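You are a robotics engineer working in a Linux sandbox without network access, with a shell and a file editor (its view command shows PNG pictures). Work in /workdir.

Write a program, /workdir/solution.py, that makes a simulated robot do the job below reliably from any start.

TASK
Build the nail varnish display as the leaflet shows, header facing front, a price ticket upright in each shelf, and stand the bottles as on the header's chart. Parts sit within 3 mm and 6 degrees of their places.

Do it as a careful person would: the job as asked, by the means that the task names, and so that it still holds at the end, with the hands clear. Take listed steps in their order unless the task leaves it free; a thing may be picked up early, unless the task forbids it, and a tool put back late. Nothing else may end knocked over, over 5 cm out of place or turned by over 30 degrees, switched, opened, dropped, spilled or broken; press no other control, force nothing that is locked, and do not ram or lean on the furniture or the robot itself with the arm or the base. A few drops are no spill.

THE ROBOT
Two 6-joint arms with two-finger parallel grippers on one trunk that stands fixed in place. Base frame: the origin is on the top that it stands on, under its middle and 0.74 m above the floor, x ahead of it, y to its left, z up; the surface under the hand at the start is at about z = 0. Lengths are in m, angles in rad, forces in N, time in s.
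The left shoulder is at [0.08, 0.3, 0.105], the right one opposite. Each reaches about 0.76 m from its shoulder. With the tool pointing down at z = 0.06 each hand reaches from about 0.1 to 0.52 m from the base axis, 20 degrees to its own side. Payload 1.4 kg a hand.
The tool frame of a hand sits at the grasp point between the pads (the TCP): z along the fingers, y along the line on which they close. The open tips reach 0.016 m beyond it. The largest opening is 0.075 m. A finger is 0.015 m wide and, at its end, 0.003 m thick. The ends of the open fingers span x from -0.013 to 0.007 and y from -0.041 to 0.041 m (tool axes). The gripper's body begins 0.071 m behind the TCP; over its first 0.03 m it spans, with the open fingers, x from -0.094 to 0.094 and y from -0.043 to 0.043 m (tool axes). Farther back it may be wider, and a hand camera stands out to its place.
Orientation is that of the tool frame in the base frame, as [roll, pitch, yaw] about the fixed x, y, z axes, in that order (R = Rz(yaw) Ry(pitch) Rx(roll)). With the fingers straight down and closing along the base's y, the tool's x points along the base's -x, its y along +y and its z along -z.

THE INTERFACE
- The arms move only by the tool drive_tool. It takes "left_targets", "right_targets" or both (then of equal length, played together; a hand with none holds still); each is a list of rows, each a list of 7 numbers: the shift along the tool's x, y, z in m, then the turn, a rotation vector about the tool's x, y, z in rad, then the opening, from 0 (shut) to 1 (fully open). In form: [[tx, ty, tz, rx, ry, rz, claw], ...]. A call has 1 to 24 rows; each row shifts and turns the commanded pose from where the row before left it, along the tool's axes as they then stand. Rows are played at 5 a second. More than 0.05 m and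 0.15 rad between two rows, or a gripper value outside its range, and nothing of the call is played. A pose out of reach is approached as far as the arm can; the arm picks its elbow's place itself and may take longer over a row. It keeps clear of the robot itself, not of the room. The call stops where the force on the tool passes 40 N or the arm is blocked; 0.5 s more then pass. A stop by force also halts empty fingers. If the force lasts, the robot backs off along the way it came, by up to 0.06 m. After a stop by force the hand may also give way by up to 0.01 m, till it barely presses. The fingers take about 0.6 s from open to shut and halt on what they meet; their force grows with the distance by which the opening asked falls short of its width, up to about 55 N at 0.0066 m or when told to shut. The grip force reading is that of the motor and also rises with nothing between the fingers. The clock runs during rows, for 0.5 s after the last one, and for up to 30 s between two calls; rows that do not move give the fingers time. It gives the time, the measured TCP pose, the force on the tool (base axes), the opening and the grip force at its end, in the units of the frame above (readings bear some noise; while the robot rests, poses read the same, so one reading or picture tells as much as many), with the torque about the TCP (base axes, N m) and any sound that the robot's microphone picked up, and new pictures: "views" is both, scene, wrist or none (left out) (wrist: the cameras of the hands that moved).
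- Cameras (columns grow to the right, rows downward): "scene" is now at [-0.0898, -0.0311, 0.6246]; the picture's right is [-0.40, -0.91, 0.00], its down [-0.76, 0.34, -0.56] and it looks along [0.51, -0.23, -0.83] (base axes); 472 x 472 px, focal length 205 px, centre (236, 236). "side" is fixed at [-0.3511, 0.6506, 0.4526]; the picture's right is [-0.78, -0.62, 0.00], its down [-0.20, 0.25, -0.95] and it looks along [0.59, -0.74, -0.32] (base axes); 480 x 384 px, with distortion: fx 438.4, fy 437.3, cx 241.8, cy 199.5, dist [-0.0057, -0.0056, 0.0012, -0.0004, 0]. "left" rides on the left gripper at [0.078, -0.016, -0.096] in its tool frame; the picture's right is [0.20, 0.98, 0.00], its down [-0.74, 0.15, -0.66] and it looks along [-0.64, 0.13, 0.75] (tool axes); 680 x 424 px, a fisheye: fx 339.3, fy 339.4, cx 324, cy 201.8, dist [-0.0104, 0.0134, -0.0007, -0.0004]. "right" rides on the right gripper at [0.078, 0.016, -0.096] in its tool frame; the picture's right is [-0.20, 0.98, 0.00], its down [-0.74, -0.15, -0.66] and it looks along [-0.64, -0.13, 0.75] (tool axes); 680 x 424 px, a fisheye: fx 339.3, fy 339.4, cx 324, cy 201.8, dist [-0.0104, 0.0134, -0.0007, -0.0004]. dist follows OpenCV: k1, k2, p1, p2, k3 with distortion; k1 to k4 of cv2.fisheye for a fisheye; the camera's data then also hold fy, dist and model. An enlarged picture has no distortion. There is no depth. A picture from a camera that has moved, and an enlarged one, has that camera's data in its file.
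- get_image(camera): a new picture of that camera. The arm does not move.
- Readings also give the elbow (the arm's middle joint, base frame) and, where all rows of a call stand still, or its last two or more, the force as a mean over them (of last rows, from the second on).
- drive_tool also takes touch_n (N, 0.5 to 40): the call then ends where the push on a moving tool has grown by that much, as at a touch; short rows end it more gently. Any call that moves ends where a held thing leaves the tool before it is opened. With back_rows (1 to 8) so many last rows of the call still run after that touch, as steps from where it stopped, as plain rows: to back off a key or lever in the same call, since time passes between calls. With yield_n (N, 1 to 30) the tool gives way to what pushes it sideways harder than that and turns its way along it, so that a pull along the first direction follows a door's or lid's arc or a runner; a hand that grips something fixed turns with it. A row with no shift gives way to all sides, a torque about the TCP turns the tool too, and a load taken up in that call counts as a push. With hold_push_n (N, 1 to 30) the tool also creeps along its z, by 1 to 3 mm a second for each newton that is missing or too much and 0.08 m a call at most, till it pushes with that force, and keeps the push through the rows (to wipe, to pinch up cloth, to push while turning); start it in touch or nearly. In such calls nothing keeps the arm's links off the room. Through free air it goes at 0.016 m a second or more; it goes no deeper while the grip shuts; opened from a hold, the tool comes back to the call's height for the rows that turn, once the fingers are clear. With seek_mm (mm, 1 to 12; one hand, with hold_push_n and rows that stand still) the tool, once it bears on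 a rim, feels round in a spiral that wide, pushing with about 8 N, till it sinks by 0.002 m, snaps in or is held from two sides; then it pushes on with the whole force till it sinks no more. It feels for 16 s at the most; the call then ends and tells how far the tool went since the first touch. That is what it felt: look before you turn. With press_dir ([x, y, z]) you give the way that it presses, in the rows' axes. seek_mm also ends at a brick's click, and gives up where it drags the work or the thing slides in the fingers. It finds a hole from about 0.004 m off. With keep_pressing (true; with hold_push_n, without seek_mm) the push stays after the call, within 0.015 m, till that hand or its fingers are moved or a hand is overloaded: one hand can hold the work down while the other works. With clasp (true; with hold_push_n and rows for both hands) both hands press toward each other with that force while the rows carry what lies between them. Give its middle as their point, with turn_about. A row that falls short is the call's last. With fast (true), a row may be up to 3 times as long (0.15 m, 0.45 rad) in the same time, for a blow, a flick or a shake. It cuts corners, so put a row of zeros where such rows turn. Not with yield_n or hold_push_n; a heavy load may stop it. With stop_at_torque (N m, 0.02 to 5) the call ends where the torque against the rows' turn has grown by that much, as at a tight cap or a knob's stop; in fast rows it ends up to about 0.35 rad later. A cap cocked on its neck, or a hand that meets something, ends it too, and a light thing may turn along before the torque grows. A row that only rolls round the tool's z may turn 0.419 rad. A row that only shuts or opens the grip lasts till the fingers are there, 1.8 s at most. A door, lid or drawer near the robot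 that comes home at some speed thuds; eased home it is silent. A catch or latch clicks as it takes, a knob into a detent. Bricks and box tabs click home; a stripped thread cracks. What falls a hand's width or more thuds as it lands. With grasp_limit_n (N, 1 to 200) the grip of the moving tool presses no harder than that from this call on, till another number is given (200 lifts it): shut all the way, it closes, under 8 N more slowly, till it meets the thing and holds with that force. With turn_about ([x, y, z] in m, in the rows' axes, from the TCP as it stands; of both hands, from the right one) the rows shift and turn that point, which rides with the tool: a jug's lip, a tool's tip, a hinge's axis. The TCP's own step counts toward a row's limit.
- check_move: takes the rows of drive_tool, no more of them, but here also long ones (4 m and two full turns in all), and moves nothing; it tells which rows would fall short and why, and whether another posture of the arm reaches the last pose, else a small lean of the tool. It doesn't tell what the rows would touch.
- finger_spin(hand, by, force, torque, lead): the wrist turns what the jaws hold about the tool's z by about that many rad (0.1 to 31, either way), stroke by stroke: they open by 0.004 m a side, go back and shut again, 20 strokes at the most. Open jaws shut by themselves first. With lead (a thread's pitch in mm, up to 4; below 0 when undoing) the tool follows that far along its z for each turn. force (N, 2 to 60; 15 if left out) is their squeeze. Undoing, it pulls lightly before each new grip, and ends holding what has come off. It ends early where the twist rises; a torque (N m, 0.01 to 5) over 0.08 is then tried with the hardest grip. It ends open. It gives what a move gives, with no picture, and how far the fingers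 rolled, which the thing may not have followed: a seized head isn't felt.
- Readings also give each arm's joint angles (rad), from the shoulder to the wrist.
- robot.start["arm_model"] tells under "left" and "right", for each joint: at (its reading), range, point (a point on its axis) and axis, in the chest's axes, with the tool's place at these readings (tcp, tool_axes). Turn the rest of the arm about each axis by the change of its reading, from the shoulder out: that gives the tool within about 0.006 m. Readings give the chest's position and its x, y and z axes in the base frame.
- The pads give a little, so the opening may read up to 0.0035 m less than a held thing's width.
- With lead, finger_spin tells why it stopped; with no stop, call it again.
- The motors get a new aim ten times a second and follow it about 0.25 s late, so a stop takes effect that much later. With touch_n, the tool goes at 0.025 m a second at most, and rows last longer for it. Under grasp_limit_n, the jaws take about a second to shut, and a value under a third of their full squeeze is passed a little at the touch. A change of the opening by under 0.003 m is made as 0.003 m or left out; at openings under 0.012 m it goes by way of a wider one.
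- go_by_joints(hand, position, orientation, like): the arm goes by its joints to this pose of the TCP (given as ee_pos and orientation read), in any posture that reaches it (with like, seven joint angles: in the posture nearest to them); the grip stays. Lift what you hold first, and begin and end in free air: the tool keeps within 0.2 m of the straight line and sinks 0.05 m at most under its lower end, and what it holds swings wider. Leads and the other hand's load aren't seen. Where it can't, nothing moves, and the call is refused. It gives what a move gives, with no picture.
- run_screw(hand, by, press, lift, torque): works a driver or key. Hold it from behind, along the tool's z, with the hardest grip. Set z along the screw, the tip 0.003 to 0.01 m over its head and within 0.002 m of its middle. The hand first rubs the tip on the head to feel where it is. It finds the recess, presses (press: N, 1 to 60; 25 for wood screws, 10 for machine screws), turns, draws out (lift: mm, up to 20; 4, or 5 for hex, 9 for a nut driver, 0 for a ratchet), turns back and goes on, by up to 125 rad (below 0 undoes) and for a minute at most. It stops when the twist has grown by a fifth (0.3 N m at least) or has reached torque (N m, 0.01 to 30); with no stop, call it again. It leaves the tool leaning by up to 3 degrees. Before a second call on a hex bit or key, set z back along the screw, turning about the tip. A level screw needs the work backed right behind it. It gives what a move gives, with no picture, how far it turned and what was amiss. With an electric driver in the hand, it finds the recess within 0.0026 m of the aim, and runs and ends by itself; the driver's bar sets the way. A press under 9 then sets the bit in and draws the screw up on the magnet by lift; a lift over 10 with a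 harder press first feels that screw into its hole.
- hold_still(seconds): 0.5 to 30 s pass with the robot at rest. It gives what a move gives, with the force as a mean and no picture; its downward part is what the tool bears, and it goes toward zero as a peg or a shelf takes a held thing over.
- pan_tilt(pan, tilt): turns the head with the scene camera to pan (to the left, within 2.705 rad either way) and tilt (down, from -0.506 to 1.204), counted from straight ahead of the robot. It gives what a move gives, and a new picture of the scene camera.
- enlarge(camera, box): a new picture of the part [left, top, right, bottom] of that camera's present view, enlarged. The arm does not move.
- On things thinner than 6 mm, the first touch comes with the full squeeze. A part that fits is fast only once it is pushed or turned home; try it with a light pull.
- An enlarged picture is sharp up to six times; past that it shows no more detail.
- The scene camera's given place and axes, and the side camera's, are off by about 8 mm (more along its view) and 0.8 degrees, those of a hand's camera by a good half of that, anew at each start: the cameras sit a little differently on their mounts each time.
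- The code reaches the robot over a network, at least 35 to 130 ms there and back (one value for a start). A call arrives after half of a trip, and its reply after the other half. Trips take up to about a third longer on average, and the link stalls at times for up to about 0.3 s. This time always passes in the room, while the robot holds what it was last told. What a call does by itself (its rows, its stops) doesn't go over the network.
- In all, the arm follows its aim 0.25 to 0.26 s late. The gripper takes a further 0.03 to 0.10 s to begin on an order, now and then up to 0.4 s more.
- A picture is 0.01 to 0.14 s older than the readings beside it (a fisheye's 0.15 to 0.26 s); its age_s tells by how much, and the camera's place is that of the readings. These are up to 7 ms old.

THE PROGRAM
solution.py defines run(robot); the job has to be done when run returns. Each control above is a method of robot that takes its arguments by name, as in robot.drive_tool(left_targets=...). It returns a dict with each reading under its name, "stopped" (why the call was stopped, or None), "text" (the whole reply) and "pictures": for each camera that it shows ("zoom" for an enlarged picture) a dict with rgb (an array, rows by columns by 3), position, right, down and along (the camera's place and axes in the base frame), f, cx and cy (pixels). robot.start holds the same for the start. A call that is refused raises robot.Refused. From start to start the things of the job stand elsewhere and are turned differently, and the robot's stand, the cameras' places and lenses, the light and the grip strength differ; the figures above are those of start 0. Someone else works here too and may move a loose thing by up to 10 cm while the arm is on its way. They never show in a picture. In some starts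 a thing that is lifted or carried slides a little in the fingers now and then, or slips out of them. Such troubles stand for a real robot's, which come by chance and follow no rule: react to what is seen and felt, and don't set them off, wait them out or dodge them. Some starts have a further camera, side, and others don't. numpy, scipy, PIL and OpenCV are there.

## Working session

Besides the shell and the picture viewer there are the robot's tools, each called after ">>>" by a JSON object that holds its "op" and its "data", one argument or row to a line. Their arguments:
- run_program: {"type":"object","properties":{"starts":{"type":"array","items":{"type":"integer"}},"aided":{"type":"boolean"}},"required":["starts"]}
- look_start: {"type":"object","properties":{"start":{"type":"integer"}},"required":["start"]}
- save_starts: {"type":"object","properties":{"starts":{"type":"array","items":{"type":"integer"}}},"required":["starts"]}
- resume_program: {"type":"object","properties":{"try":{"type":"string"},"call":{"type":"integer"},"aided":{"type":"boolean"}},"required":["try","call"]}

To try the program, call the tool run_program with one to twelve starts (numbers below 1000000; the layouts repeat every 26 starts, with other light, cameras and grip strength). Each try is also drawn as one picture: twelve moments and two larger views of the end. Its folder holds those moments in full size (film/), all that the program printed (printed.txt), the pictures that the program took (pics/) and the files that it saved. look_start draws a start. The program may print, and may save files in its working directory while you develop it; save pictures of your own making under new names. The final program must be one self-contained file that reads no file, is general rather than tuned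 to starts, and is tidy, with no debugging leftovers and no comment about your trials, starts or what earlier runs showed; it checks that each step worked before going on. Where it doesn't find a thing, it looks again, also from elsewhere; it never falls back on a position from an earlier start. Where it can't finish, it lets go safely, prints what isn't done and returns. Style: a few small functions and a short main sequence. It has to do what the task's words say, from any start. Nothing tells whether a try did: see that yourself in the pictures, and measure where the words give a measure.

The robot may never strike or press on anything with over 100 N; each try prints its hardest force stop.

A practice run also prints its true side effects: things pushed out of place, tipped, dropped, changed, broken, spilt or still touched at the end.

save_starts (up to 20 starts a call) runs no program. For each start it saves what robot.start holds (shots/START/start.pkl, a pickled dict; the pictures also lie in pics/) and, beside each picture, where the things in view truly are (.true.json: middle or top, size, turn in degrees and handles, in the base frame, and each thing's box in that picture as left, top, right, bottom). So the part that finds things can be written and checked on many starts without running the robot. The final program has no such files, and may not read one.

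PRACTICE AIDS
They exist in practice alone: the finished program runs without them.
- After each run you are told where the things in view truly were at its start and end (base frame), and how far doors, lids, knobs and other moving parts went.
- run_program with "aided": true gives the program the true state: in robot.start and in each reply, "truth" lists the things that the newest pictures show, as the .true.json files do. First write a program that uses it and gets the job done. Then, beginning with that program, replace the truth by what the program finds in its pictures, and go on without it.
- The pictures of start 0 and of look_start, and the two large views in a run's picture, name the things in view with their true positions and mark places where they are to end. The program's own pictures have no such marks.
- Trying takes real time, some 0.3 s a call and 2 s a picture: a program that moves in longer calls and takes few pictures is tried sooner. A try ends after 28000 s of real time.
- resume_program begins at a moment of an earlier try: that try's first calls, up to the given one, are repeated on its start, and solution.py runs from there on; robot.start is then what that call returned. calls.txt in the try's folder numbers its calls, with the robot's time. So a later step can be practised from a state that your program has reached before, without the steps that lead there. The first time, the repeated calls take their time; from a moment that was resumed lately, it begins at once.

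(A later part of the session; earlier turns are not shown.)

```bash
cd /workdir; cat src/5_world.py
```

```text
# ---------------------------------------------------------------- what the robot knows

TABLE = (0, .75, -.95, .65)  # the stretch of x and y that is surveyed
ROBOT_FOOT = boxes_of([(0, 60, -430, 430, 0, 30), (0, 100, 175, 425, 0, 5), (0, 100, -425, -175, 0, 5)])
GOOD_FIT, LOST_FIT = .45, .3


class Thing:
    """A part, with the holder that it came in and, once it is built in, the number of its seat."""

    def __init__(self, kind, pose, eye):
        self.kind, self.pose, self.seat, self.colours, self.weights = kind, pose, None, [], []
        self.racked, self.surveyed, self.first_seen_from, self.vagueness = True, None, eye, np.inf
        self.sure, self.inspections = False, 0

    @property
    def boxes(self):
        return placed(SHAPES[self.kind].boxes, self.pose)

    @property
    def holder(self):
        return placed(SHAPES[self.kind].holder, self.levelled) if self.racked else NO_BOXES

    @property
    def levelled(self):
        return frame([*self.pose[:2, 3], rest_height(self.kind)], Z * yaw_of(self.pose))

    def sighted(self, view, pose):
        """Takes a pose that is news, or seen from nearer and steeper. A find is sure once it is seen from a second side."""
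        sight = view.eye - pose[:3, 3]
        self.sure |= unit(sight) @ unit(self.first_seen_from - pose[:3, 3]) < np.cos(15 * DEG)
        vagueness = max(.3, sight @ sight / max(sight[2], MM))
        news = distance(pose, self.pose) > 16 * MM * vagueness or pose[:3, 0] @ self.pose[:3, 0] < 0
        if vagueness < 1.2 * self.vagueness or news or self.seat is not None:
            self.pose, self.vagueness = pose, vagueness

    def note_colours(self, view, pose, boxes):
        """Notes the colour on a bottle's cap, or those of the header's chart, apart from brightness and glare."""
        if self.kind in SWATCHES:
            points = apply(pose, SWATCHES[self.kind])
            slant = unit(np.cross(points[6] - points[0], points[2] - points[0])) @ unit(view.eye - points[4])
            if slant > .3 and view.sees(points, boxes).all():
                rgb = view.colours(view.pixels(points))
                rgb = rgb[[rgb.min(1).argmin()]] if self.kind == 'bottle' else rgb  # the rest of the cap is white
                chroma = rgb - rgb.mean(1)[:, None]
                self.colours.append(chroma / np.hypot(np.linalg.norm(chroma, axis=1), rgb.max(1) / 3 + 10)[:, None])
                self.weights.append((slant ** 2 * view.focal / distance(pose, view.pose)) ** 2)


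def boxes_of_all(things):
    return np.vstack([NO_BOXES] + [thing.boxes for thing in things])


def camera_pose(picture):
    axes = np.c_[picture['right'], picture['down'], picture['along']]
    return frame(picture['position'], Rotation.from_matrix(axes).as_rotvec())


def lens_matrix(picture):
    return np.array([[picture['f'], 0, picture['cx'] - .5], [0, picture['f'], picture['cy'] - .5], [0, 0, 1]])


def table_mosaic(robot, balls):
    """Enlarged pieces of the scene camera's picture, joined into a view straight down with 1 mm to a pixel."""
    whole = robot.get_image(camera='scene')['pictures']['scene']
    eye, side = np.array(whole['position']), whole['rgb'].shape[1] // 4
    pose, lens = frame(eye, np.pi * unit(X - Y)), dict(f=eye[2] / MM, cx=(TABLE[3] - eye[1]) / MM, cy=800 - eye[0] / MM)
    wide = View(whole['rgb'], camera_pose(whole), lens_matrix(whole), balls)
    table = grid(np.arange(.05, TABLE[1], .02), np.arange(*TABLE[2:], .02), [0])
    corners = np.unique(wide.pixels(table[wide.shows(table)]) // side, axis=0).astype(int) * side
    pieces = [robot.enlarge(camera='scene', box=[x, y, x + side, y + side])['pictures']['zoom'] for x, y in corners.tolist()]
    mosaic = None
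    for piece in [whole] + pieces:
        warp = lens_matrix(piece) @ camera_pose(piece)[:3, :3].T @ pose[:3, :3] @ inv(lens_matrix(lens))
        image = np.dstack([piece['rgb'], np.ones(piece['rgb'].shape[:2])]).astype(np.float32)
        image = cv2.warpPerspective(image, warp, (1600, 900), flags=cv2.INTER_LINEAR | cv2.WARP_INVERSE_MAP)
        image, covered = image[..., :3], image[..., 3] > .999
        if mosaic is None:
            mosaic = image
        elif covered.any():
            mosaic[covered] = image[covered] * mosaic[covered].mean() / image[covered].mean()
    return View(mosaic, pose, lens_matrix(lens), balls)


class Room:
    """Everything that is no part of the job, as tall as it could be from how it covers the bare table in the mosaic."""
    CELL, CORNER = 10 * MM, np.array([-.3, TABLE[2], 0])
    CELLS = CORNER + CELL * grid(range(115), range(160), range(60)).reshape(115, 160, 60, 3)

    def __init__(self, view):
        self.view, self.fields = view, {}
        self.floor = grid(np.arange(*TABLE[:2], 5 * MM), np.arange(*TABLE[2:], 5 * MM), [0]).reshape(150, -1, 3)
        hue, saturation, value = cv2.split(cv2.cvtColor(view.colours(view.pixels(self.floor)), cv2.COLOR_RGB2HSV))
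        tints = np.dstack([np.cos(hue * DEG), np.sin(hue * DEG)]) * saturation[..., None]
        middle = (self.floor[..., 0] < .5) & (abs(self.floor[..., 1]) < .4)
        usual = np.median(tints[middle], 0)
        unlike = np.linalg.norm(tints - usual, axis=-1) / np.linalg.norm(usual) + (value < .35 * np.median(value[middle]))
        self.armed = behind_balls(view.eye, self.floor, view.balls, 25 * MM)
        self.on_table = np.maximum.accumulate(((unlike < .18) & ~self.armed).sum(0) > 6)  # a wall stands at its right end
        self.bare = ndimage.median_filter(unlike < .35, 3) & self.on_table

    def places(self, reach, boxes):
        """Points of the table, 3 mm apart, that are within reach of where it is bare or hidden by the boxes."""
        near = ndimage.distance_transform_edt(~self.free_floor(boxes)) * 5 * MM <= reach
        points = grid(np.arange(.02, TABLE[1], 3 * MM), np.arange(*TABLE[2:], 3 * MM), [0])
        return points[self.on_floor(near, points)]

    def hiding_places(self, boxes):
        """Points of the table where the mosaic shows something else, and where nothing known stands."""
        points = self.places(.03, boxes)[::23]
        return points[~self.on_floor(self.bare, points) & (box_distance(points, boxes) > 15 * MM)]

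    def free_floor(self, boxes):
        hidden = self.armed | behind_boxes(self.view.eye, self.floor, boxes, 14 * MM)
        nearest = ndimage.distance_transform_edt(hidden, (5, 1), return_distances=False, return_indices=True)
        return self.bare[tuple(nearest)] & self.on_table

    def on_floor(self, mask, points):
        cells = np.round((points[..., :2] - self.floor[0, 0, :2]) / (5 * MM)).astype(int) + 1
        return np.pad(mask, 1)[np.clip(cells[..., 0], 1, len(mask) + 1), np.clip(cells[..., 1], 0, mask.shape[1] + 1)]

    def rebuild(self, boxes, arms):
        """For each arm, a field of distances to the room, the mast and the other arm where that is parked."""
        cells, eye, ahead = self.CELLS, self.view.eye, np.clip(self.CELLS, [.04, -1, 0], [1, 1, .5])
        covered = ~self.on_floor(self.free_floor(boxes), eye + (ahead - eye) * eye[2] / (eye[2] - ahead[..., 2:]))
        filled = np.logical_and.accumulate(covered, 2)
        filled[..., 15:] = ndimage.grey_opening(filled[..., 15:], (4, 4, 1))  # what is thin is not taken to be tall
        for level in range(60):  # the leaflets at the back lean away
            filled[80:, :, level] &= np.roll(filled[..., level], round(level * np.tan(20 * DEG)), 0)[80:]
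        filled |= box_distance(cells, MAST) == 0
        for arm, other in (arms, arms[::-1]):
            taken = filled.copy()
            for centre, radius in zip(*other.balls(PARKED, WIDEST)):
                i, j, k = (slice(max(0, n - 6), n + 7) for n in np.round((centre - self.CORNER) / self.CELL).astype(int))
                taken[i, j, k] |= np.linalg.norm(cells[i, j, k] - centre, axis=-1) < radius + self.CELL
            self.fields[arm.name] = (ndimage.distance_transform_edt(~taken) - .5).astype(np.float32) * self.CELL

    def block(self, boxes):
        for field in self.fields.values():
            field[..., :20] = np.minimum(field[..., :20], box_distance(self.CELLS[:, :, :20], boxes))

    def clearance(self, arm, points):
        cells = np.moveaxis((points - self.CORNER) / self.CELL, -1, 0)
        return ndimage.map_coordinates(self.fields[arm.name], cells, order=1, mode='nearest')


class World:
    """The things, the room and the arms, with a Kalman filter over the arms' errors and the place of the display's base."""

    def __init__(self, robot):
        self.robot, self.things, self.holders, self.room, self.site = robot, [], ROBOT_FOOT[1:], None, None
        self.errors, self.covariance, self.scene_error, self.setbacks = np.zeros(54), np.zeros((54, 54)), np.eye(4), 0
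        self.arms = [Arm(robot, name, self.errors[24 * k:24 * k + 24]) for k, name in enumerate(('left', 'right'))]
        own = block_diag(spread((7,) * 3, (.5,) * 3), spread((4,) * 3, (1,) * 3), np.eye(6) * (2.2 * DEG) ** 2)
        self.covariance[:42, :42] = block_diag(own, np.zeros((6, 6)), own)
        stands = np.r_[0:6, 24:30]
        shared = np.vstack([np.block([[np.eye(3), -np.cross(arm.shoulder[:3, 3], np.eye(3)).T], [np.zeros((3, 3)), np.eye(3)]])
                            for arm in self.arms])
        self.covariance[np.ix_(stands, stands)] += shared @ spread((10, 10, 3), (1.4, 1.4, 1)) @ shared.T

    def of(self, kind):
        return [thing for thing in self.things if thing.kind == kind]

    def loose(self, kind):
        return [thing for thing in self.of(kind) if thing.seat is None]

    def seated(self, kind, number):
        return next((thing for thing in self.of(kind) if thing.seat == number), None)

    def seat(self, kind, number):
        return self.base.pose @ SEATS[kind][number]

    def empty_seats(self):
        return [step for step in STEPS if not self.seated(*step)]

    def holding(self, thing):
        return any(arm.load is thing for arm in self.arms)

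    def movable(self, *without):
        """The things that can be put aside."""
        return [thing for thing in self.loose('bottle') + self.loose('shelf') if thing not in without]

    def missing(self):
        return [kind for kind, count in COUNTS.items() if len(self.of(kind)) < count]

    def doubtful(self):
        """The things that need another look: unconfirmed finds, and those whose colours are wanted."""
        coloured = self.loose('bottle') + [header for header in self.of('header') if header.seat is not None]
        return [thing for thing in self.things if not thing.sure or thing in coloured and not thing.colours]

    @property
    def ready_arms(self):
        return [arm for arm in self.arms if arm.calibrated]

    @property
    def base(self):
        return self.of('base')[0]

    def boxes(self, *without):
        return np.vstack([self.holders, *(thing.holder for thing in self.things),
                          boxes_of_all(thing for thing in self.things if thing not in without)])

    def robot_balls(self):
        return np.vstack([np.column_stack(arm.balls(arm.joints, arm.gap)) for arm in self.arms])

    def survey(self):
        """Finds the things and the room with the scene camera, while the arms are parked."""
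        view = table_mosaic(self.robot, self.robot_balls())
        view.pose = self.scene_error @ view.pose
        self.room = Room(view)
        if self.of('base'):
            self.find_display(view)
        fits = self.observe(view, [thing for thing in self.things if thing.kind != 'base' and not self.holding(thing)])
        self.discover(view)
        for thing in self.things:
            thing.surveyed = thing.pose if thing not in fits else fits[thing].pose if fits[thing].quality > GOOD_FIT else None
        self.map_room()

    def find_display(self, view):
        """Follows the base, with all that is built on it, if it has been shifted."""
        boxes = self.boxes(self.base, *(thing for thing in self.things if thing.seat is not None))
        near, *far = (track(view, 'base', self.base.pose, spread((size, size, 2), (.3, .3, size / 3)), boxes) for size in (4, 20, 50, 50))
        far = max(far, key=lambda fit: fit.quality)
        if far.quality > max(near.quality + .1, LOST_FIT):
            self.shift_display(far.pose)

    def shift_display(self, pose):
        self.move_base(frame([*pose[:2, 3], 0], Z * yaw_of(pose)))
        self.forget(48, spread((8, 8, 0), (0, 0, 3)))

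    def align_scene(self):
        """Corrects the scene camera's pose so that it agrees with the hands' cameras on where the things are."""
        def misses(error):
            view.pose = given @ twist(error)
            return np.r_[(view.pixels(points) - pixels).ravel() / 4, error / np.repeat([10 * MM, DEG], 3)]

        view, given = self.room.view, self.room.view.pose
        pairs = [[apply(pose, SHAPES[thing.kind].balls[[0, -1], :3]) for pose in (thing.pose, thing.surveyed)]
                 for thing in self.things if thing.surveyed is not None]
        points, pixels = np.vstack([pair[0] for pair in pairs]), view.pixels(np.vstack([pair[1] for pair in pairs]))
        view.pose = given @ twist(least_squares(misses, np.zeros(6), loss='soft_l1').x)
        self.scene_error = view.pose @ inv(given) @ self.scene_error
        self.room = Room(view)

    def map_room(self):
        self.room.rebuild(np.vstack([self.boxes(), ROBOT_FOOT[:1]]), self.arms)

    def look(self, arm, things=None):
        """Takes a picture with a hand's camera and learns from it, of these things or of all; gives the view and the fits."""
        picture = self.robot.enlarge(camera=arm.name, box=[112, 0, 536, 424])['pictures']['zoom']
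        given = camera_pose(picture)
        self.forget(24 * self.arms.index(arm) + 18, np.eye(6) * (.12 * DEG) ** 2)
        view = View(picture['rgb'], arm.true_camera(given), lens_matrix(picture), self.robot_balls())
        fits = {}
        if self.of('base'):
            fits[self.base] = self.calibrate(arm, given, view)
            view.pose, view.balls = arm.true_camera(given), self.robot_balls()
        if arm.load:
            fits[arm.load] = self.follow_load(arm, view)
        if arm.calibrated:
            fits.update(self.observe(view, [thing for thing in (self.things if things is None else things) if thing not in fits]))
            if things is None:
                self.discover(view)
        return view, fits

    def scene_view(self, picture):
        return View(picture['rgb'], self.scene_error @ camera_pose(picture), lens_matrix(picture), self.robot_balls())

    def close_up(self, things):
        """An enlarged view of these things from the scene camera, set right by the display's base if that shows, and the base's fit."""
        view = self.scene_view(self.robot.get_image(camera='scene')['pictures']['scene'])
        pixels = view.pixels(np.vstack([apply(thing.pose, SHAPES[thing.kind].balls[:, :3]) for thing in things]))
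        half = min(np.ptp(pixels, axis=0).max() / 2 + 8, 100)
        middle = np.clip((pixels.max(0) + pixels.min(0)) / 2, half, view.size - half)
        box = np.r_[middle - half, middle + half].astype(int).tolist()
        view = self.scene_view(self.robot.enlarge(camera='scene', box=box)['pictures']['zoom'])
        fit = track(view, 'base', self.base.pose, spread((4, 4, 3), (.3, .3, .5)), self.boxes(self.base))
        if fit.quality > GOOD_FIT and fit.seen > .15:
            view.pose = self.base.pose @ inv(fit.pose) @ view.pose
        return view, {self.base: fit}

    def glance(self, arm, things):
        """Looks with the scene camera at the load and at these parts of the display; gives the view and the fits."""
        view, fits = self.close_up([arm.load] + [self.base] * int(distance(arm.load.pose, self.base.pose) < .2))
        if breadth(view.eye, arm.load.kind, arm.load.pose) > .3:
            fits[arm.load] = self.follow_load(arm, view)
            fits.update(self.observe(view, things))
        return view, fits

    def follow_load(self, arm, view):
        """Finds how the load lies in the fingers: it may have slid, or have been pushed along just before they shut."""
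        kind, boxes, fit = arm.load.kind, self.boxes(arm.load), None
        searches = [(0, 3, 3, .75), (0, 6, 10, .75), (0, 5, 22, .52)] + [(aside, 7, 4, .65) for aside in (-20, 20, -40, 40, -60, 60)]
        for aside, shift, turn, enough in searches:
            guess = frame(unit(np.cross(arm.tool[:3, 1], Z)) * aside * MM) @ arm.tool @ arm.hold
            if not aside or box_distance(apply(inv(guess) @ arm.tool, [Z * 8 * MM]), SHAPES[kind].boxes)[0] < 5 * MM:
                wider = track(view, kind, guess, restated(spread((shift, 1, shift), (1, turn, 1)), inv(arm.hold)), boxes)
                fit = wider if not fit or wider.quality > fit.quality + (.2 if aside else .09) else fit
            if fit.quality > enough:
                break
        if fit.quality > GOOD_FIT:
            arm.load.pose, arm.hold = fit.pose, inv(arm.tool) @ fit.pose
        return fit

    def forget(self, first, covariance):
        """Starts six of the filter's numbers afresh."""
        part = slice(first, first + 6)
        self.errors[part] = self.covariance[part] = self.covariance[:, part] = 0
        self.covariance[part, part] = covariance

    def calibrate(self, arm, given, view):
        """Corrects the arm's errors and the base's place from where the base appears in the view."""
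        def miss(errors):
            self.errors[:] = errors
            return offset(self.base.pose @ twist(errors[48:]), arm.true_camera(given) @ seen)

        seen, errors = inv(view.pose) @ self.base.pose, self.errors.copy()
        slopes = np.array([miss(errors + step) for step in 1e-5 * np.eye(len(errors))]).T / 1e-5
        self.errors[:] = errors
        self.covariance[48:, 48:] += spread((.2, .2, 0), (0, 0, .1))
        expected = slopes @ self.covariance @ slopes.T
        fit = track(view, 'base', self.base.pose, expected + spread((3, 3, 1), (.3, .3, 1)), self.boxes(self.base))
        if fit.quality < GOOD_FIT or fit.seen < .1:
            return fit
        seen, self.base.sure = inv(view.pose) @ fit.pose, True
        if miss(errors) @ np.linalg.solve(expected + fit.covariance, miss(errors)) > 30:
            self.covariance[48:, 48:] += spread((5, 5, 0), (0, 0, 2))
        gain = self.covariance @ slopes.T @ inv(slopes @ self.covariance @ slopes.T + fit.covariance)
        for _ in range(3):
            now = self.errors.copy()
            self.errors[:] = errors - gain @ (miss(now) - slopes @ (now - errors))
        self.covariance -= gain @ slopes @ self.covariance
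        self.covariance = (self.covariance + self.covariance.T) / 2
        self.move_base(self.base.pose @ twist(self.errors[48:]))
        self.errors[48:] = 0
        return fit

    def move_base(self, pose):
        change = pose @ inv(self.base.pose)
        for thing in self.things:
            if thing.kind == 'base' or thing.seat is not None:
                thing.pose = change @ thing.pose

    def locate(self, view, thing):
        """Fits a thing near where it should be; one that has not been handled yet may also stand the other way round."""
        boxes, covariance = self.boxes(thing), resting_spread(thing.kind) * (1 if thing.sure else 4)
        if thing.seat is not None:
            fit = track(view, thing.kind, self.seat(thing.kind, thing.seat), spread((2, 2, 2), (1.2, 1.2, 1)), boxes)
            doubtful = not thing.sure or fit.plain and fit.quality < .7
            wide = track(view, thing.kind, thing.pose, spread((4, 4, 7), (4, 7, 2)), boxes) if doubtful else fit
            return wide if wide.quality > fit.quality + .2 else fit
        guess = thing.pose if abs(thing.pose[2, 3] - rest_height(thing.kind)) > 12 * MM else thing.levelled
        leans = np.array([-8, 0, 8] if thing.kind == 'ticket' else [0]) * DEG  # a ticket stands loosely in its rack
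        fit = max((track(view, thing.kind, guess @ frame(turn=X * lean), covariance, boxes) for lean in leans), key=lambda fit: fit.quality)
        if thing.racked and fit.plain and thing.kind in ('side', 'shelf', 'header'):
            turned = track(view, thing.kind, guess @ frame(turn=Z * np.pi), 4 * resting_spread(thing.kind), boxes)
            return turned if turned.plain and turned.merit > 1.15 * fit.merit else fit
        return fit

    def observe(self, view, things):
        """Fits those of the things that should be in view; a loose one that is plainly not there is forgotten."""
        fits = {}
        for thing in things:
            fit = fits[thing] = self.locate(view, thing)
            if fit.quality > GOOD_FIT and (fit.seen > .15 if thing.sure or thing.seat is not None else fit.plain):
                thing.sighted(view, fit.pose)
                thing.note_colours(view, fit.pose, self.boxes(thing))
            elif fit.quality < LOST_FIT and fit.plain and thing.seat is None and not self.holding(thing):
                self.remove(thing)
        return fits

    def discover(self, view):
        """Searches the view for the things that are not yet known: in the seat that is due, and on the table."""
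        for kind, number in self.empty_seats()[:1] if self.site is not None else []:
            thing = Thing(kind, self.seat(kind, number), view.eye)
            thing.seat = number
            if kind in self.missing() and (fit := self.locate(view, thing)).quality > GOOD_FIT and fit.plain:
                self.things.append(thing)
        for kind in sorted(self.missing(), key=('base', 'header', 'side', 'ticket', 'bottle', 'shelf').index):
            reach = {'base': .1, 'side': .08, 'header': .06, 'bottle': .02}.get(kind, .04) * (1 + self.setbacks / 2)
            places = self.room.places(reach, self.boxes())
            for fit in detect(view, kind, self.boxes(), places[view.shows(places)]):
                thing = Thing(kind, fit.pose, view.eye)
                apart = box_distance(apply(fit.pose, SHAPES[kind].balls[:, :3]), boxes_of_all(self.things)) > SHAPES[kind].balls[:, 3]
                if fit.quality > GOOD_FIT and fit.plain and apart.all() and kind in self.missing():
                    self.things.append(thing)
                    thing.pose = self.locate(view, thing).pose
                    thing.sighted(view, thing.levelled)
                    thing.note_colours(view, fit.pose, self.boxes(thing))

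    def remove(self, thing):
        """Forgets a thing; the arms keep off its place until the room is mapped anew."""
        self.things = [other for other in self.things if other is not thing]
        self.room.block(np.vstack([thing.boxes, thing.holder]))

    def bottle_seats(self):
        """Matches the loose bottles' colours to the chart's dots for the seats that are still empty."""
        bottles, seats = self.loose('bottle'), [n for n in range(COUNTS['bottle']) if not self.seated('bottle', n)]
        chart, *colours = (np.average(thing.colours, 0, thing.weights) for thing in self.of('header') + bottles)
        rows, columns = linear_sum_assignment(((chart[seats, None] - np.vstack(colours)) ** 2).sum(-1))
        return {seats[row]: bottles[column] for row, column in zip(rows, columns)}
```

```bash
cd /workdir; cat src/6_planner.py
```

```text
# ---------------------------------------------------------------- paths

LEVERS = np.array([.4, .4, .3, .2, .15, .1])  # about how far each joint moves the hand, in m per rad


def clearance(world, arm, joints, gap, boxes, laden=False):
    """The least free space round the arm for each set of joints."""
    centres, radii = arm.balls(joints, gap, laden)
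    inner, outer = centres[..., :INNER_BALLS - 5, :], centres[..., INNER_BALLS:, :]
    apart = (outer ** 2).sum(-1)[..., None] + (inner ** 2).sum(-1)[..., None, :] - 2 * outer @ np.swapaxes(inner, -1, -2)
    own = ((np.sqrt(np.maximum(apart, 0)) - radii[:INNER_BALLS - 5]).min(-1) - radii[INNER_BALLS:]).min(-1) - 5 * MM
    centres, radii = centres[..., STAND_BALLS:, :], radii[STAND_BALLS:]
    free = np.minimum(world.room.clearance(arm, centres), centres[..., 2])
    low = centres[..., 2] - radii < (boxes[:, 2] + (abs(boxes[:, 12:]) * boxes[:, 3:6]).sum(1)).max(initial=0) + 50 * MM
    free[low] = np.minimum(free[low], box_distance(centres[low], boxes))
    return np.minimum((free - radii).min(-1), 4 * np.minimum(2 * own, arm.guard_room(joints)))


def travel_length(a, b):
    return np.linalg.norm((b - a) * LEVERS, axis=-1)


def between(a, b, step):
    return np.linspace(a, b, int(travel_length(a, b) / step) + 2)


def step_out(arm, joints, aim, room):
    """Of some steps from these joints, one that gains free space and, after that, leads toward the aim."""
    tool, size = arm.tool_at(joints), RANDOM.uniform(.02, .12)
    steps = np.vstack([arm.solve(np.array([raised(tool, size), backed(tool, size)])),
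                       joints + size * unit(RANDOM.normal([0, -.5, 0, 0, 0, 0], 1, (14, 6))) / LEVERS])
    gains = np.minimum(room(steps), .06) - .15 * travel_length(steps, aim) - (arm.leeway(steps) < DEG)
    return steps[np.argmax(gains + RANDOM.normal(0, 4 * MM, len(steps)))]


def way_out(arm, joints, room):
    """Joints a little above or behind these, where a straight way leads to more free space."""
    tool, sizes = arm.tool_at(joints), np.linspace(0, .05, 6)[:, None]
    tools = np.concatenate([raised(tool, sizes), backed(tool, sizes)])
    ways = np.linspace(joints, np.vstack([joints, arm.solve_leaning(tools, tools[:, :3, 3], 12 * DEG)]), 9)
    rooms = room(ways)
    passable = (rooms.min(0) > min(rooms[0, 0] - 2 * MM, 10 * MM)) & (arm.leeway(ways).min(0) >= min(DEG, arm.leeway(joints)) - 1e-6)
    return ways[-1, np.argmax(np.minimum(rooms[-1], 30 * MM) - travel_length(joints, ways[-1]) / 10 + passable)]


def route(world, arm, goal):
    """Corners of a way through joint space that keeps its distance from everything, as far as its ends allow."""
    def room(joints):
        return clearance(world, arm, joints, max(arm.gap, arm.opening), boxes, True)

    def joined(a, b):
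        path = between(a, b, .5 * margin)
        needed = np.minimum(margin, (spare + travel_length(path[:, None], ends) * margin / .12).min(1))
        return ((arm.leeway(path) > min(0, arm.leeway(ends).min() - DEG)).all()
                and all((room(path[k::4]) > needed[k::4]).all() for k in (1, 3, 0, 2) if k < len(path)))

    def shortened(chain):
        cut = next(k for k in range(len(chain) - 1, 0, -1) if k == 1 or joined(chain[0], chain[k]))
        return chain[:1] + (shortened(chain[cut:]) if cut < len(chain) - 1 else chain[-1:])

    boxes = world.boxes(arm.load)
    ends = np.array([way_out(arm, end, room) for end in (arm.aimed, goal)])
    spare = room(ends) - 2 * MM
    for margin in np.array([25, 18, 12, 8, 5]) * MM * (1 if arm.calibrated else 2.5):
        trees = [[[end]] for end in ends]  # chains of corners, grown from both ends
        for turn in range(100):
            own, other = trees[turn % 2], trees[1 - turn % 2]
            chain = own[int(len(own) * np.sqrt(RANDOM.random()))]
            if turn:
                chain = chain + [step_out(arm, chain[-1], other[-1][-1], room)]
                if not joined(*chain[-2:]):
                    continue
                own.append(chain)
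            for link in sorted(other, key=lambda link: travel_length(link[-1], chain[-1]))[:2] + other[-1:]:
                if joined(chain[-1], link[-1]):
                    return [arm.aimed, *shortened((chain + link[::-1])[::-1 if turn % 2 else 1]), goal]
    raise Trouble(f'no free way for the {arm.name} arm')


def travel(world, arm, goal):
    """Takes the arm to these joints: briskly in the open, slowly and without friction where it is tight."""
    for other in world.arms:
        if other is not arm and goal is not PARKED and abs(other.aimed - PARKED).max() > 12 * DEG:
            travel(world, other, PARKED)
    corners = route(world, arm, goal)
    path = np.vstack([between(a, b, 4 * MM)[:-1] for a, b in zip(corners, corners[1:])] + [goal])
    room = clearance(world, arm, path, max(arm.gap, arm.opening), world.boxes(arm.load), True)
    room = ndimage.minimum_filter1d(room, 9)
    tools = arm.tool_at(path)
    steps = abs(np.array([offset(a, b) for a, b in zip(tools, tools[1:])]))
    pace = np.clip(room[1:] / (50 * MM), .12, 1)
    rows = np.maximum(np.linalg.norm(steps[:, :3], axis=1) / .04, np.linalg.norm(steps[:, 3:], axis=1) / .125) / pace
    rows = np.r_[0, np.cumsum(np.maximum(rows, abs(np.diff(path, axis=0)).max(1) / .15))]
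    picks = np.interp(np.linspace(0, rows[-1], int(rows[-1]) + 2)[1:], rows, np.arange(len(path)))
    arm.glide(np.array([np.interp(picks, np.arange(len(path)), joint) for joint in path.T]).T,
              1. * (room[picks.astype(int)] < 18 * MM))


def viewpoints(world, arm, points, reach, subject=None):
    """Joints from which the hand's camera looks at the points from about that far, and how good each view is."""
    count, boxes = 4000, world.boxes(arm.load)
    tools = pointing(np.zeros(3), *(RANDOM.uniform(*limits, count) * DEG for limits in ((-180, 180), (-20, 70), (-45, 45))))
    sight = RANDOM.normal([-.42, 0, .9], [.06, .12, 0], (count, 3)) * reach * RANDOM.uniform(.85, 1.25, (count, 1))
    tools[:, :3, 3] = points.mean(0) - (tools[:, :3, :3] @ (LENS + sight)[..., None])[..., 0]
    joints, eyes = arm.solve(tools), (tools @ np.r_[LENS, 1])[:, :3]
    steep = unit(eyes - points.mean(0))[:, 2]
    chosen = np.flatnonzero((arm.leeway(joints) > 8 * DEG) & (steep > .42) & (tools[:, 2, 3] > .1))[:400]
    chosen = chosen[clearance(world, arm, joints[chosen], arm.gap, boxes, True) > (30 if arm.calibrated else 65) * MM][:80]
    boxes, (centres, radii), scores = world.boxes(arm.load, subject), arm.balls(joints[chosen], arm.gap), .3 * steep[chosen]
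    for k, eye in enumerate(eyes[chosen]):
        scores[k] -= (behind_boxes(eye, points, boxes, 0) | behind_balls(eye, points, np.c_[centres[k], radii], 5 * MM)).mean()
        scores[k] += min(.5, breadth(eye, subject.kind, subject.pose)) if subject else 0
    return joints[chosen], scores - .3 * abs(travel_length(joints[chosen], arm.joints) - .15)


# ---------------------------------------------------------------- grasps

CLEARING = 10  # the cost of putting a thing aside; a comfortable move costs about 1
EASY_SITE = 22
SWEEP = 22 * MM  # the room that the base needs beside its way
HARDEST_STEPS = [('header', 0), ('ticket', 0), ('side', 0), ('side', 1), ('bottle', 0), ('bottle', 2), ('ticket', 2), ('shelf', 2),
                 ('shelf', 0), ('bottle', 6), ('bottle', 8)]


def pinches(pads, headings, tilts, width, slack, cost=0):
    """Rows of pad point, heading, tilt, the part's width there, the fingers' opening and a cost."""
    return [(*np.multiply(pad, MM), heading * DEG, tilt * DEG, width * MM, (width + 2 * slack) * MM, cost)
            for pad in pads for heading in headings for tilt in tilts]


class Grasps:
    """The ways to hold a kind of part, and the turns that it may take at either end of a move.

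    The part meets its seat's rim at the height rim and is clear of it at hover; it comes down from shy in front of it.
    The hand comes and goes over the length back.
    """

    def __init__(self, kind, rows, rim, hover, back, shy=0, leans=(0,), play=0, yaws=(0,)):
        rows, shape = np.array(rows), SHAPES[kind]
        tools = backed(pointing(rows[:, :3], rows[:, 3], rows[:, 4]), 8 * MM)
        hand = np.vstack([hand_balls(1), hand_balls(-1)])
        fits = ((box_distance(apply(tools, hand[:, :3]), shape.boxes) > hand[:, 3] + 2 * MM).all(1)
                & (box_distance(apply(backed(tools, back * MM), FINGER_BALLS[:, :3]), shape.boxes) > FINGER_BALLS[:, 3] + 4 * MM).all(1))
        middle = np.average(shape.boxes[:, :2], 0, shape.boxes[:, 3:6].prod(1))
        costs = rows[:, 7] + np.linalg.norm(rows[:, :2] - middle, axis=1) / .08 + .3 * rows[:, 4] ** 2
        self.tools, self.widths, self.openings, self.costs = tools[fits], rows[fits, 5], rows[fits, 6], costs[fits]
        self.leans, self.yaws = grid(leans, yaws).T[..., None] * DEG
        self.play = play * DEG
        self.rim, self.hover, self.back, self.shy = np.array([rim, hover, back, shy]) * MM

    def turns(self, placing):
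        """The part's turns for each grasp. It leans about its foot where it is placed, and about the pads where it is taken."""
        pivots = Z * (self.tools @ [0, 0, 8 * MM, 1])[:, 2:3] * (not placing)
        return frame(turn=Z * self.yaws[:, None]) @ frame(pivots, X * self.leans[:, None]) @ frame(-pivots)

    def open_to(self, arm):
        """For an arm with a load, only the grasp that it has."""
        grasps = copy.copy(self)
        if arm.load:
            grasps.tools, grasps.widths, grasps.openings, grasps.costs = (np.array([value]) for value in (inv(arm.hold), *arm.pinch, 0))
        return grasps


GRASPS = {
    'base': Grasps('base', pinches(grid((-70, 70), (-25, 0, 25), [17]), (90, -90), (0, 15, 30), 14.4, 10), 0, 12, 35),
    'side': Grasps('side', pinches([(0, -5, 36), (0, 22, 56), (0, 45, 64)], (90, -90), range(-20, 70, 10), 5, 10), 18, 30, 45),
    'shelf': Grasps('shelf', pinches(grid((-40, -20, 0, 20, 40), [0], [12]), (0, 180), (-10, 0, 10), 43, 7)
                    + pinches(grid((-60, -40, -20, 0, 20, 40, 60), [0], [15]), (0, 180), (-25, 20, 30, 40), 43, 7, .1)
                    + pinches([(0, 6, 19)], (90, -90), (15, 25, 35, 42), 58, 7, 2), 11, 23, 28, 8, (-12, -6, 0, 6, 12)),
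    'header': Grasps('header', pinches(grid((-68, -45, -22, 0, 22, 45, 68), [0], (45, 70, 95, 115)), (0, 180),
                                       range(-30, 110, 10), 3, 10), 20, 38, 56, 0, (-6, -3, 0, 3, 6), 3),
    'ticket': Grasps('ticket', pinches(grid((-10, 0, 10), [0], [26]), (0, 180), range(-30, 60, 15), 2, 8.5)
                     + pinches([(0, 0, 26)], (90, -90), (0, 15, 30, 42), 50, 6, 3), 10, 22, 28, 0,
                     (-9, -4, 0, 4, 9), 9, (0, 180)),
    'bottle': Grasps('bottle', pinches([(0, 0, 52)], [0], (-15, 0, 15, 25, 35, 42, 48), 14.4, 8)
                     + pinches([(0, 0, 58)], [0], (-43, -36, -28, 55, 62), 14.4, 8, 1)
                     + pinches([(1, 0, 53)], [0], (-54, -50, -45), 14.4, 8, 2)
                     + pinches([(0, 0, 26)], [0], (-39, -32), 24, 6, 8), 10, 22, 32, 0,
                     (-15, 0, 15), 0, range(0, 360, 15))}


def approach(arm, kind, tools):
    """Joints before a grasp."""
    tools = backed(tools, GRASPS[kind].back)
    return arm.solve_leaning(tools, (tools @ [0, 0, 16 * MM, 1])[..., :3], 16 * DEG)


def lifted(arm, kind, poses, tools):
    """Joints with the part just picked up. It may lean as it rises, and it draws back from the arm's stand."""
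    out = (poses - arm.stand)[..., :3, 3] * [1, 1, 0]
    shift = unit(out) * np.clip(.115 - np.linalg.norm(out, axis=-1, keepdims=True), 0, 14 * MM)
    shift += Z * (GRASPS[kind].hover if len(SHAPES[kind].holder) else 12 * MM)
    return arm.solve_leaning(frame(shift) @ tools, poses[..., :3, 3] + shift, 10 * DEG)


def stations(arm, kind, poses, tools, placing):
    """Joints at a grasp, before it, and with the part above its place."""
    above = arm.solve(raised(tools, GRASPS[kind].hover)) if placing else lifted(arm, kind, poses, tools)
    return np.stack([arm.solve(tools), approach(arm, kind, tools), above])


def options(world, arm, kind, pose, placing, fixed, movable=NO_BOXES, wanted=True):
    """For each grasp of a part at this pose, its lowest cost and the turn of the part for that."""
    grasps, caution = GRASPS[kind].open_to(arm), 1 / (1 + world.setbacks)
    turns = grasps.turns(placing)
    tools = pose @ turns @ grasps.tools
    able = (arm.leeway(arm.solve(tools)) > 2 * DEG * caution) & wanted & ~(placing & (abs(grasps.leans) > grasps.play))
    costs = np.full(able.shape, np.inf)
    if able.any():
        joints, gaps = stations(arm, kind, pose, tools[able], placing), np.broadcast_to(grasps.openings, able.shape)[able]
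        leeway, room = arm.leeway(joints).min(0), clearance(world, arm, joints, gaps, fixed).min(0)
        spare = clearance(world, arm, joints, gaps, movable).min(0) if len(movable) else room
        tight = np.where(spare > np.minimum(room, 3 * MM) - 1e-6, 3 * MM / np.maximum(np.minimum(room, spare), MM), CLEARING)
        costs[able] = np.where((room > 1.5 * MM * caution) & (leeway > 2 * DEG * caution), tight + 3 * DEG / leeway, np.inf)
    costs += (grasps.leans / (6 * DEG)) ** 2 + grasps.costs / 2
    return costs.min(0), turns[costs.argmin(0), np.arange(costs.shape[1])]


def covered(kind, poses, things, margin):
    """Those of the things that a part at these poses would come too close to."""
    balls = SHAPES[kind].balls
    return [thing for thing in things if (box_distance(apply(poses, balls[:, :3]), thing.boxes) < balls[:, 3] + margin).any()]


def slide(start, target):
    """Poses of the base as it is drawn over the table to the target, and turned toward the end of the way."""
    shares = np.linspace(0, 1, 13)[:, None]
    places = start[:3, 3] + np.minimum(1, 1.4 * shares) * (target - start)[:3, 3]
    return frame(places, Z * (yaw_of(start) + shares ** 1.6 * offset(start, target)[5]))


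class Move:
    """One arm's way to take a thing from a start to a target with one grasp; the cost is infinite where there is none."""

    def __init__(self, world, arm, thing, start, target):
        self.arm, self.thing, self.start, self.target, self.seat = arm, thing, start, target, None
        movable, grasps = world.movable(thing), GRASPS[thing.kind].open_to(arm)
        boxes = world.boxes(thing, *movable), boxes_of_all(movable)
        costs, ends = options(world, arm, thing.kind, target, True, *boxes)
        picking, starts = (0, ends) if arm.load else options(world, arm, thing.kind, start, False, *boxes, costs < np.inf)
        costs += picking + RANDOM.uniform(0, .4 * min(world.setbacks, 5), len(costs))
        for pose in slide(start, target)[2:-1:2] if thing is world.base else []:
            costs += options(world, arm, 'base', pose, True, boxes[0], NO_BOXES, costs < np.inf)[0] / 5
        best = costs.argmin()
        self.cost = costs[best] + .5 * (abs(arm.aimed - PARKED).max() < 12 * DEG)
        self.grasp, self.opening, self.width = grasps.tools[best], grasps.openings[best], grasps.widths[best]
        self.first_turn, self.last_turn = starts[best], ends[best]

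    def blockers(self, world):
        """The things to put aside first."""
        kind, movable = self.thing.kind, world.movable(self.thing)
        way = slide(self.start, self.target) if kind == 'base' else np.array([self.start @ self.first_turn, self.target @ self.last_turn])
        centres, radii = self.arm.balls(stations(self.arm, kind, way, way @ self.grasp, False), self.opening)
        return (covered(kind, way[1:], movable, (SWEEP if kind == 'base' else 10 * MM))
                + [thing for thing in movable if (box_distance(centres, thing.boxes) < radii + 1.5 * MM).any()])


def best_move(world, things, target, start=None):
    arms = [arm for arm in world.arms if arm.load] or world.ready_arms
    moves = [Move(world, arm, thing, thing.pose if start is None else start, target) for arm in arms for thing in things]
    return min(moves, key=lambda move: move.cost)


def floor_room(world, kind, poses, boxes):
    """How far a part at each of these poses is from the boxes and from the room."""
    balls = SHAPES[kind].balls[::len(SHAPES[kind].balls) // 100 + 1]
    centres = apply(poses, balls[:, :3])
    return (np.min([box_distance(centres, boxes)] + [world.room.clearance(arm, centres) for arm in world.arms], 0) - balls[:, 3]).min(1)


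def free_spots(world, kind, boxes, margin, count):
    """Random poses on the table that keep this far from the boxes and from the room."""
    poses = frame(RANDOM.uniform((.12, -.5, 0), (.5, .45, 0), (count, 3)), Z * RANDOM.uniform(-np.pi, np.pi, (count, 1)))
    return poses[floor_room(world, kind, poses, boxes) > margin]


def relay(world, thing, target=None):
    """The best move to a free spot of the table from which the thing can go on to the target, or to a seat."""
    plate, target = SHAPES['base'].boxes[:1], world.site @ SEATS[thing.kind][1] if target is None else target
    boxes, found = np.vstack([world.boxes(thing), *(placed(plate, pose) for pose in slide(world.base.pose, world.site))]), []
    for spot in np.vstack([free_spots(world, thing.kind, boxes, margin, 800)[:100] for margin in (40 * MM, SWEEP + 3 * MM)]):
        if distance(spot, thing.pose) > .06 or abs(offset(spot, thing.pose)[5]) > .5 and thing.kind != 'bottle':
            move = best_move(world, [thing], spot)
            if move.cost < np.inf:
                found.append((move.cost + min(best_move(world, [thing], target, spot).cost, 3 * CLEARING), move))
        if sum(cost < 1.5 * CLEARING for cost, _ in found) > 5:
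            break
    if not found:
        raise Trouble(f'no way to move the {thing.kind}')
    return min(found, key=lambda pair: pair[0])[1]


def unblocked(world, move):
    """This move, or one that takes something out of its way."""
    for _ in range(3):
        for blocker in move.blockers(world)[:1]:
            move = relay(world, blocker)
    return move


def next_move(world, things, target, seat=None):
    """The move of one of the things to the target, or else a move that prepares it."""
    move = best_move(world, things, target)
    move.seat = seat
    if move.cost == np.inf and things[0] not in world.movable():
        raise Trouble(f'the {things[0].kind} cannot be brought to its place')
    return unblocked(world, move if move.cost < np.inf else relay(world, things[RANDOM.integers(len(things))], target))


def obstacles(world, site, kind, number):
    """What cannot be put aside when this step is due, if the display is built at this site."""
    before = STEPS[:STEPS.index((kind, number))]
    gone = [thing for other in {'base', kind, *dict(before)} for thing in world.of(other)]
    built = [placed(SHAPES[other].boxes, site @ SEATS[other][n]) for other, n in before]
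    return np.vstack([world.boxes(*gone, *world.movable()), placed(SHAPES['base'].boxes, site), *built])


def pick_costs(world, thing, fixed, wanted=(True, True)):
    """The cost of taking a thing, for each arm and grasp."""
    return np.array([options(world, arm, thing.kind, thing.pose, False, fixed, NO_BOXES, some)[0]
                     for arm, some in zip(world.ready_arms, wanted)])


def hemmed_in(world):
    """The loose things that will be much harder to take once the display stands beside them."""
    now = world.boxes(*world.movable())
    return [thing for thing in world.movable() if pick_costs(world, thing, now).min() + 3
            < pick_costs(world, thing, obstacles(world, world.site, thing.kind, 2)).min()]


def site_cost(world, site, picking, limit):
    """How awkward the job would be with the base at this site; the counting ends at the limit."""
    total = 0
    for kind, number in HARDEST_STEPS:
        fixed = obstacles(world, site, kind, number)
        placing = np.array([options(world, arm, kind, site @ SEATS[kind][number], True, fixed)[0] for arm in world.ready_arms])
        if kind in ('shelf', 'bottle'):
            costs = [min((picking[thing] + placing).min(), min(picking[thing].min(), 2) + placing.min() + 2) for thing in world.loose(kind)]
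        else:
            costs = [(pick_costs(world, thing, fixed, picking[thing] + placing < np.inf) + placing).min() for thing in world.loose(kind)]
            costs += 2 * np.maximum(np.array(costs) - 2.5, 0)  # these parts cannot be put aside for a better grasp
        total += min(np.mean(costs), 5 * CLEARING)
        if total > limit:
            break
    return total


def choose_site(world):
    """Where to build: where the base stands, unless the arms can work much better where it can be drawn to."""
    base, movable = world.base, world.movable()
    picking = {thing: pick_costs(world, thing, world.boxes(thing, *movable)) for thing in world.things}
    best, lowest, fixed, efforts = base.pose, site_cost(world, base.pose, picking, np.inf), world.boxes(base, *movable), []
    for site in free_spots(world, 'base', fixed, SWEEP, 6000) if lowest > EASY_SITE else []:
        way = slide(base.pose, site)
        room = floor_room(world, 'base', way, fixed)
        if (room > np.minimum(SWEEP, room[0] + np.arange(-1, 12) * 2 * MM)).all():
            effort = 4 + 2 * len(covered('base', way, movable, SWEEP)) + 15 * distance(site, base.pose) + abs(offset(base.pose, site)[5])
            efforts.append((effort, site))
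    for effort, site in sorted(efforts, key=lambda pair: pair[0])[:500]:
        cost = effort + site_cost(world, site, picking, lowest - effort)
        if cost < lowest and best_move(world, [base], site).cost < np.inf:
            best, lowest = site, cost
    return best
```

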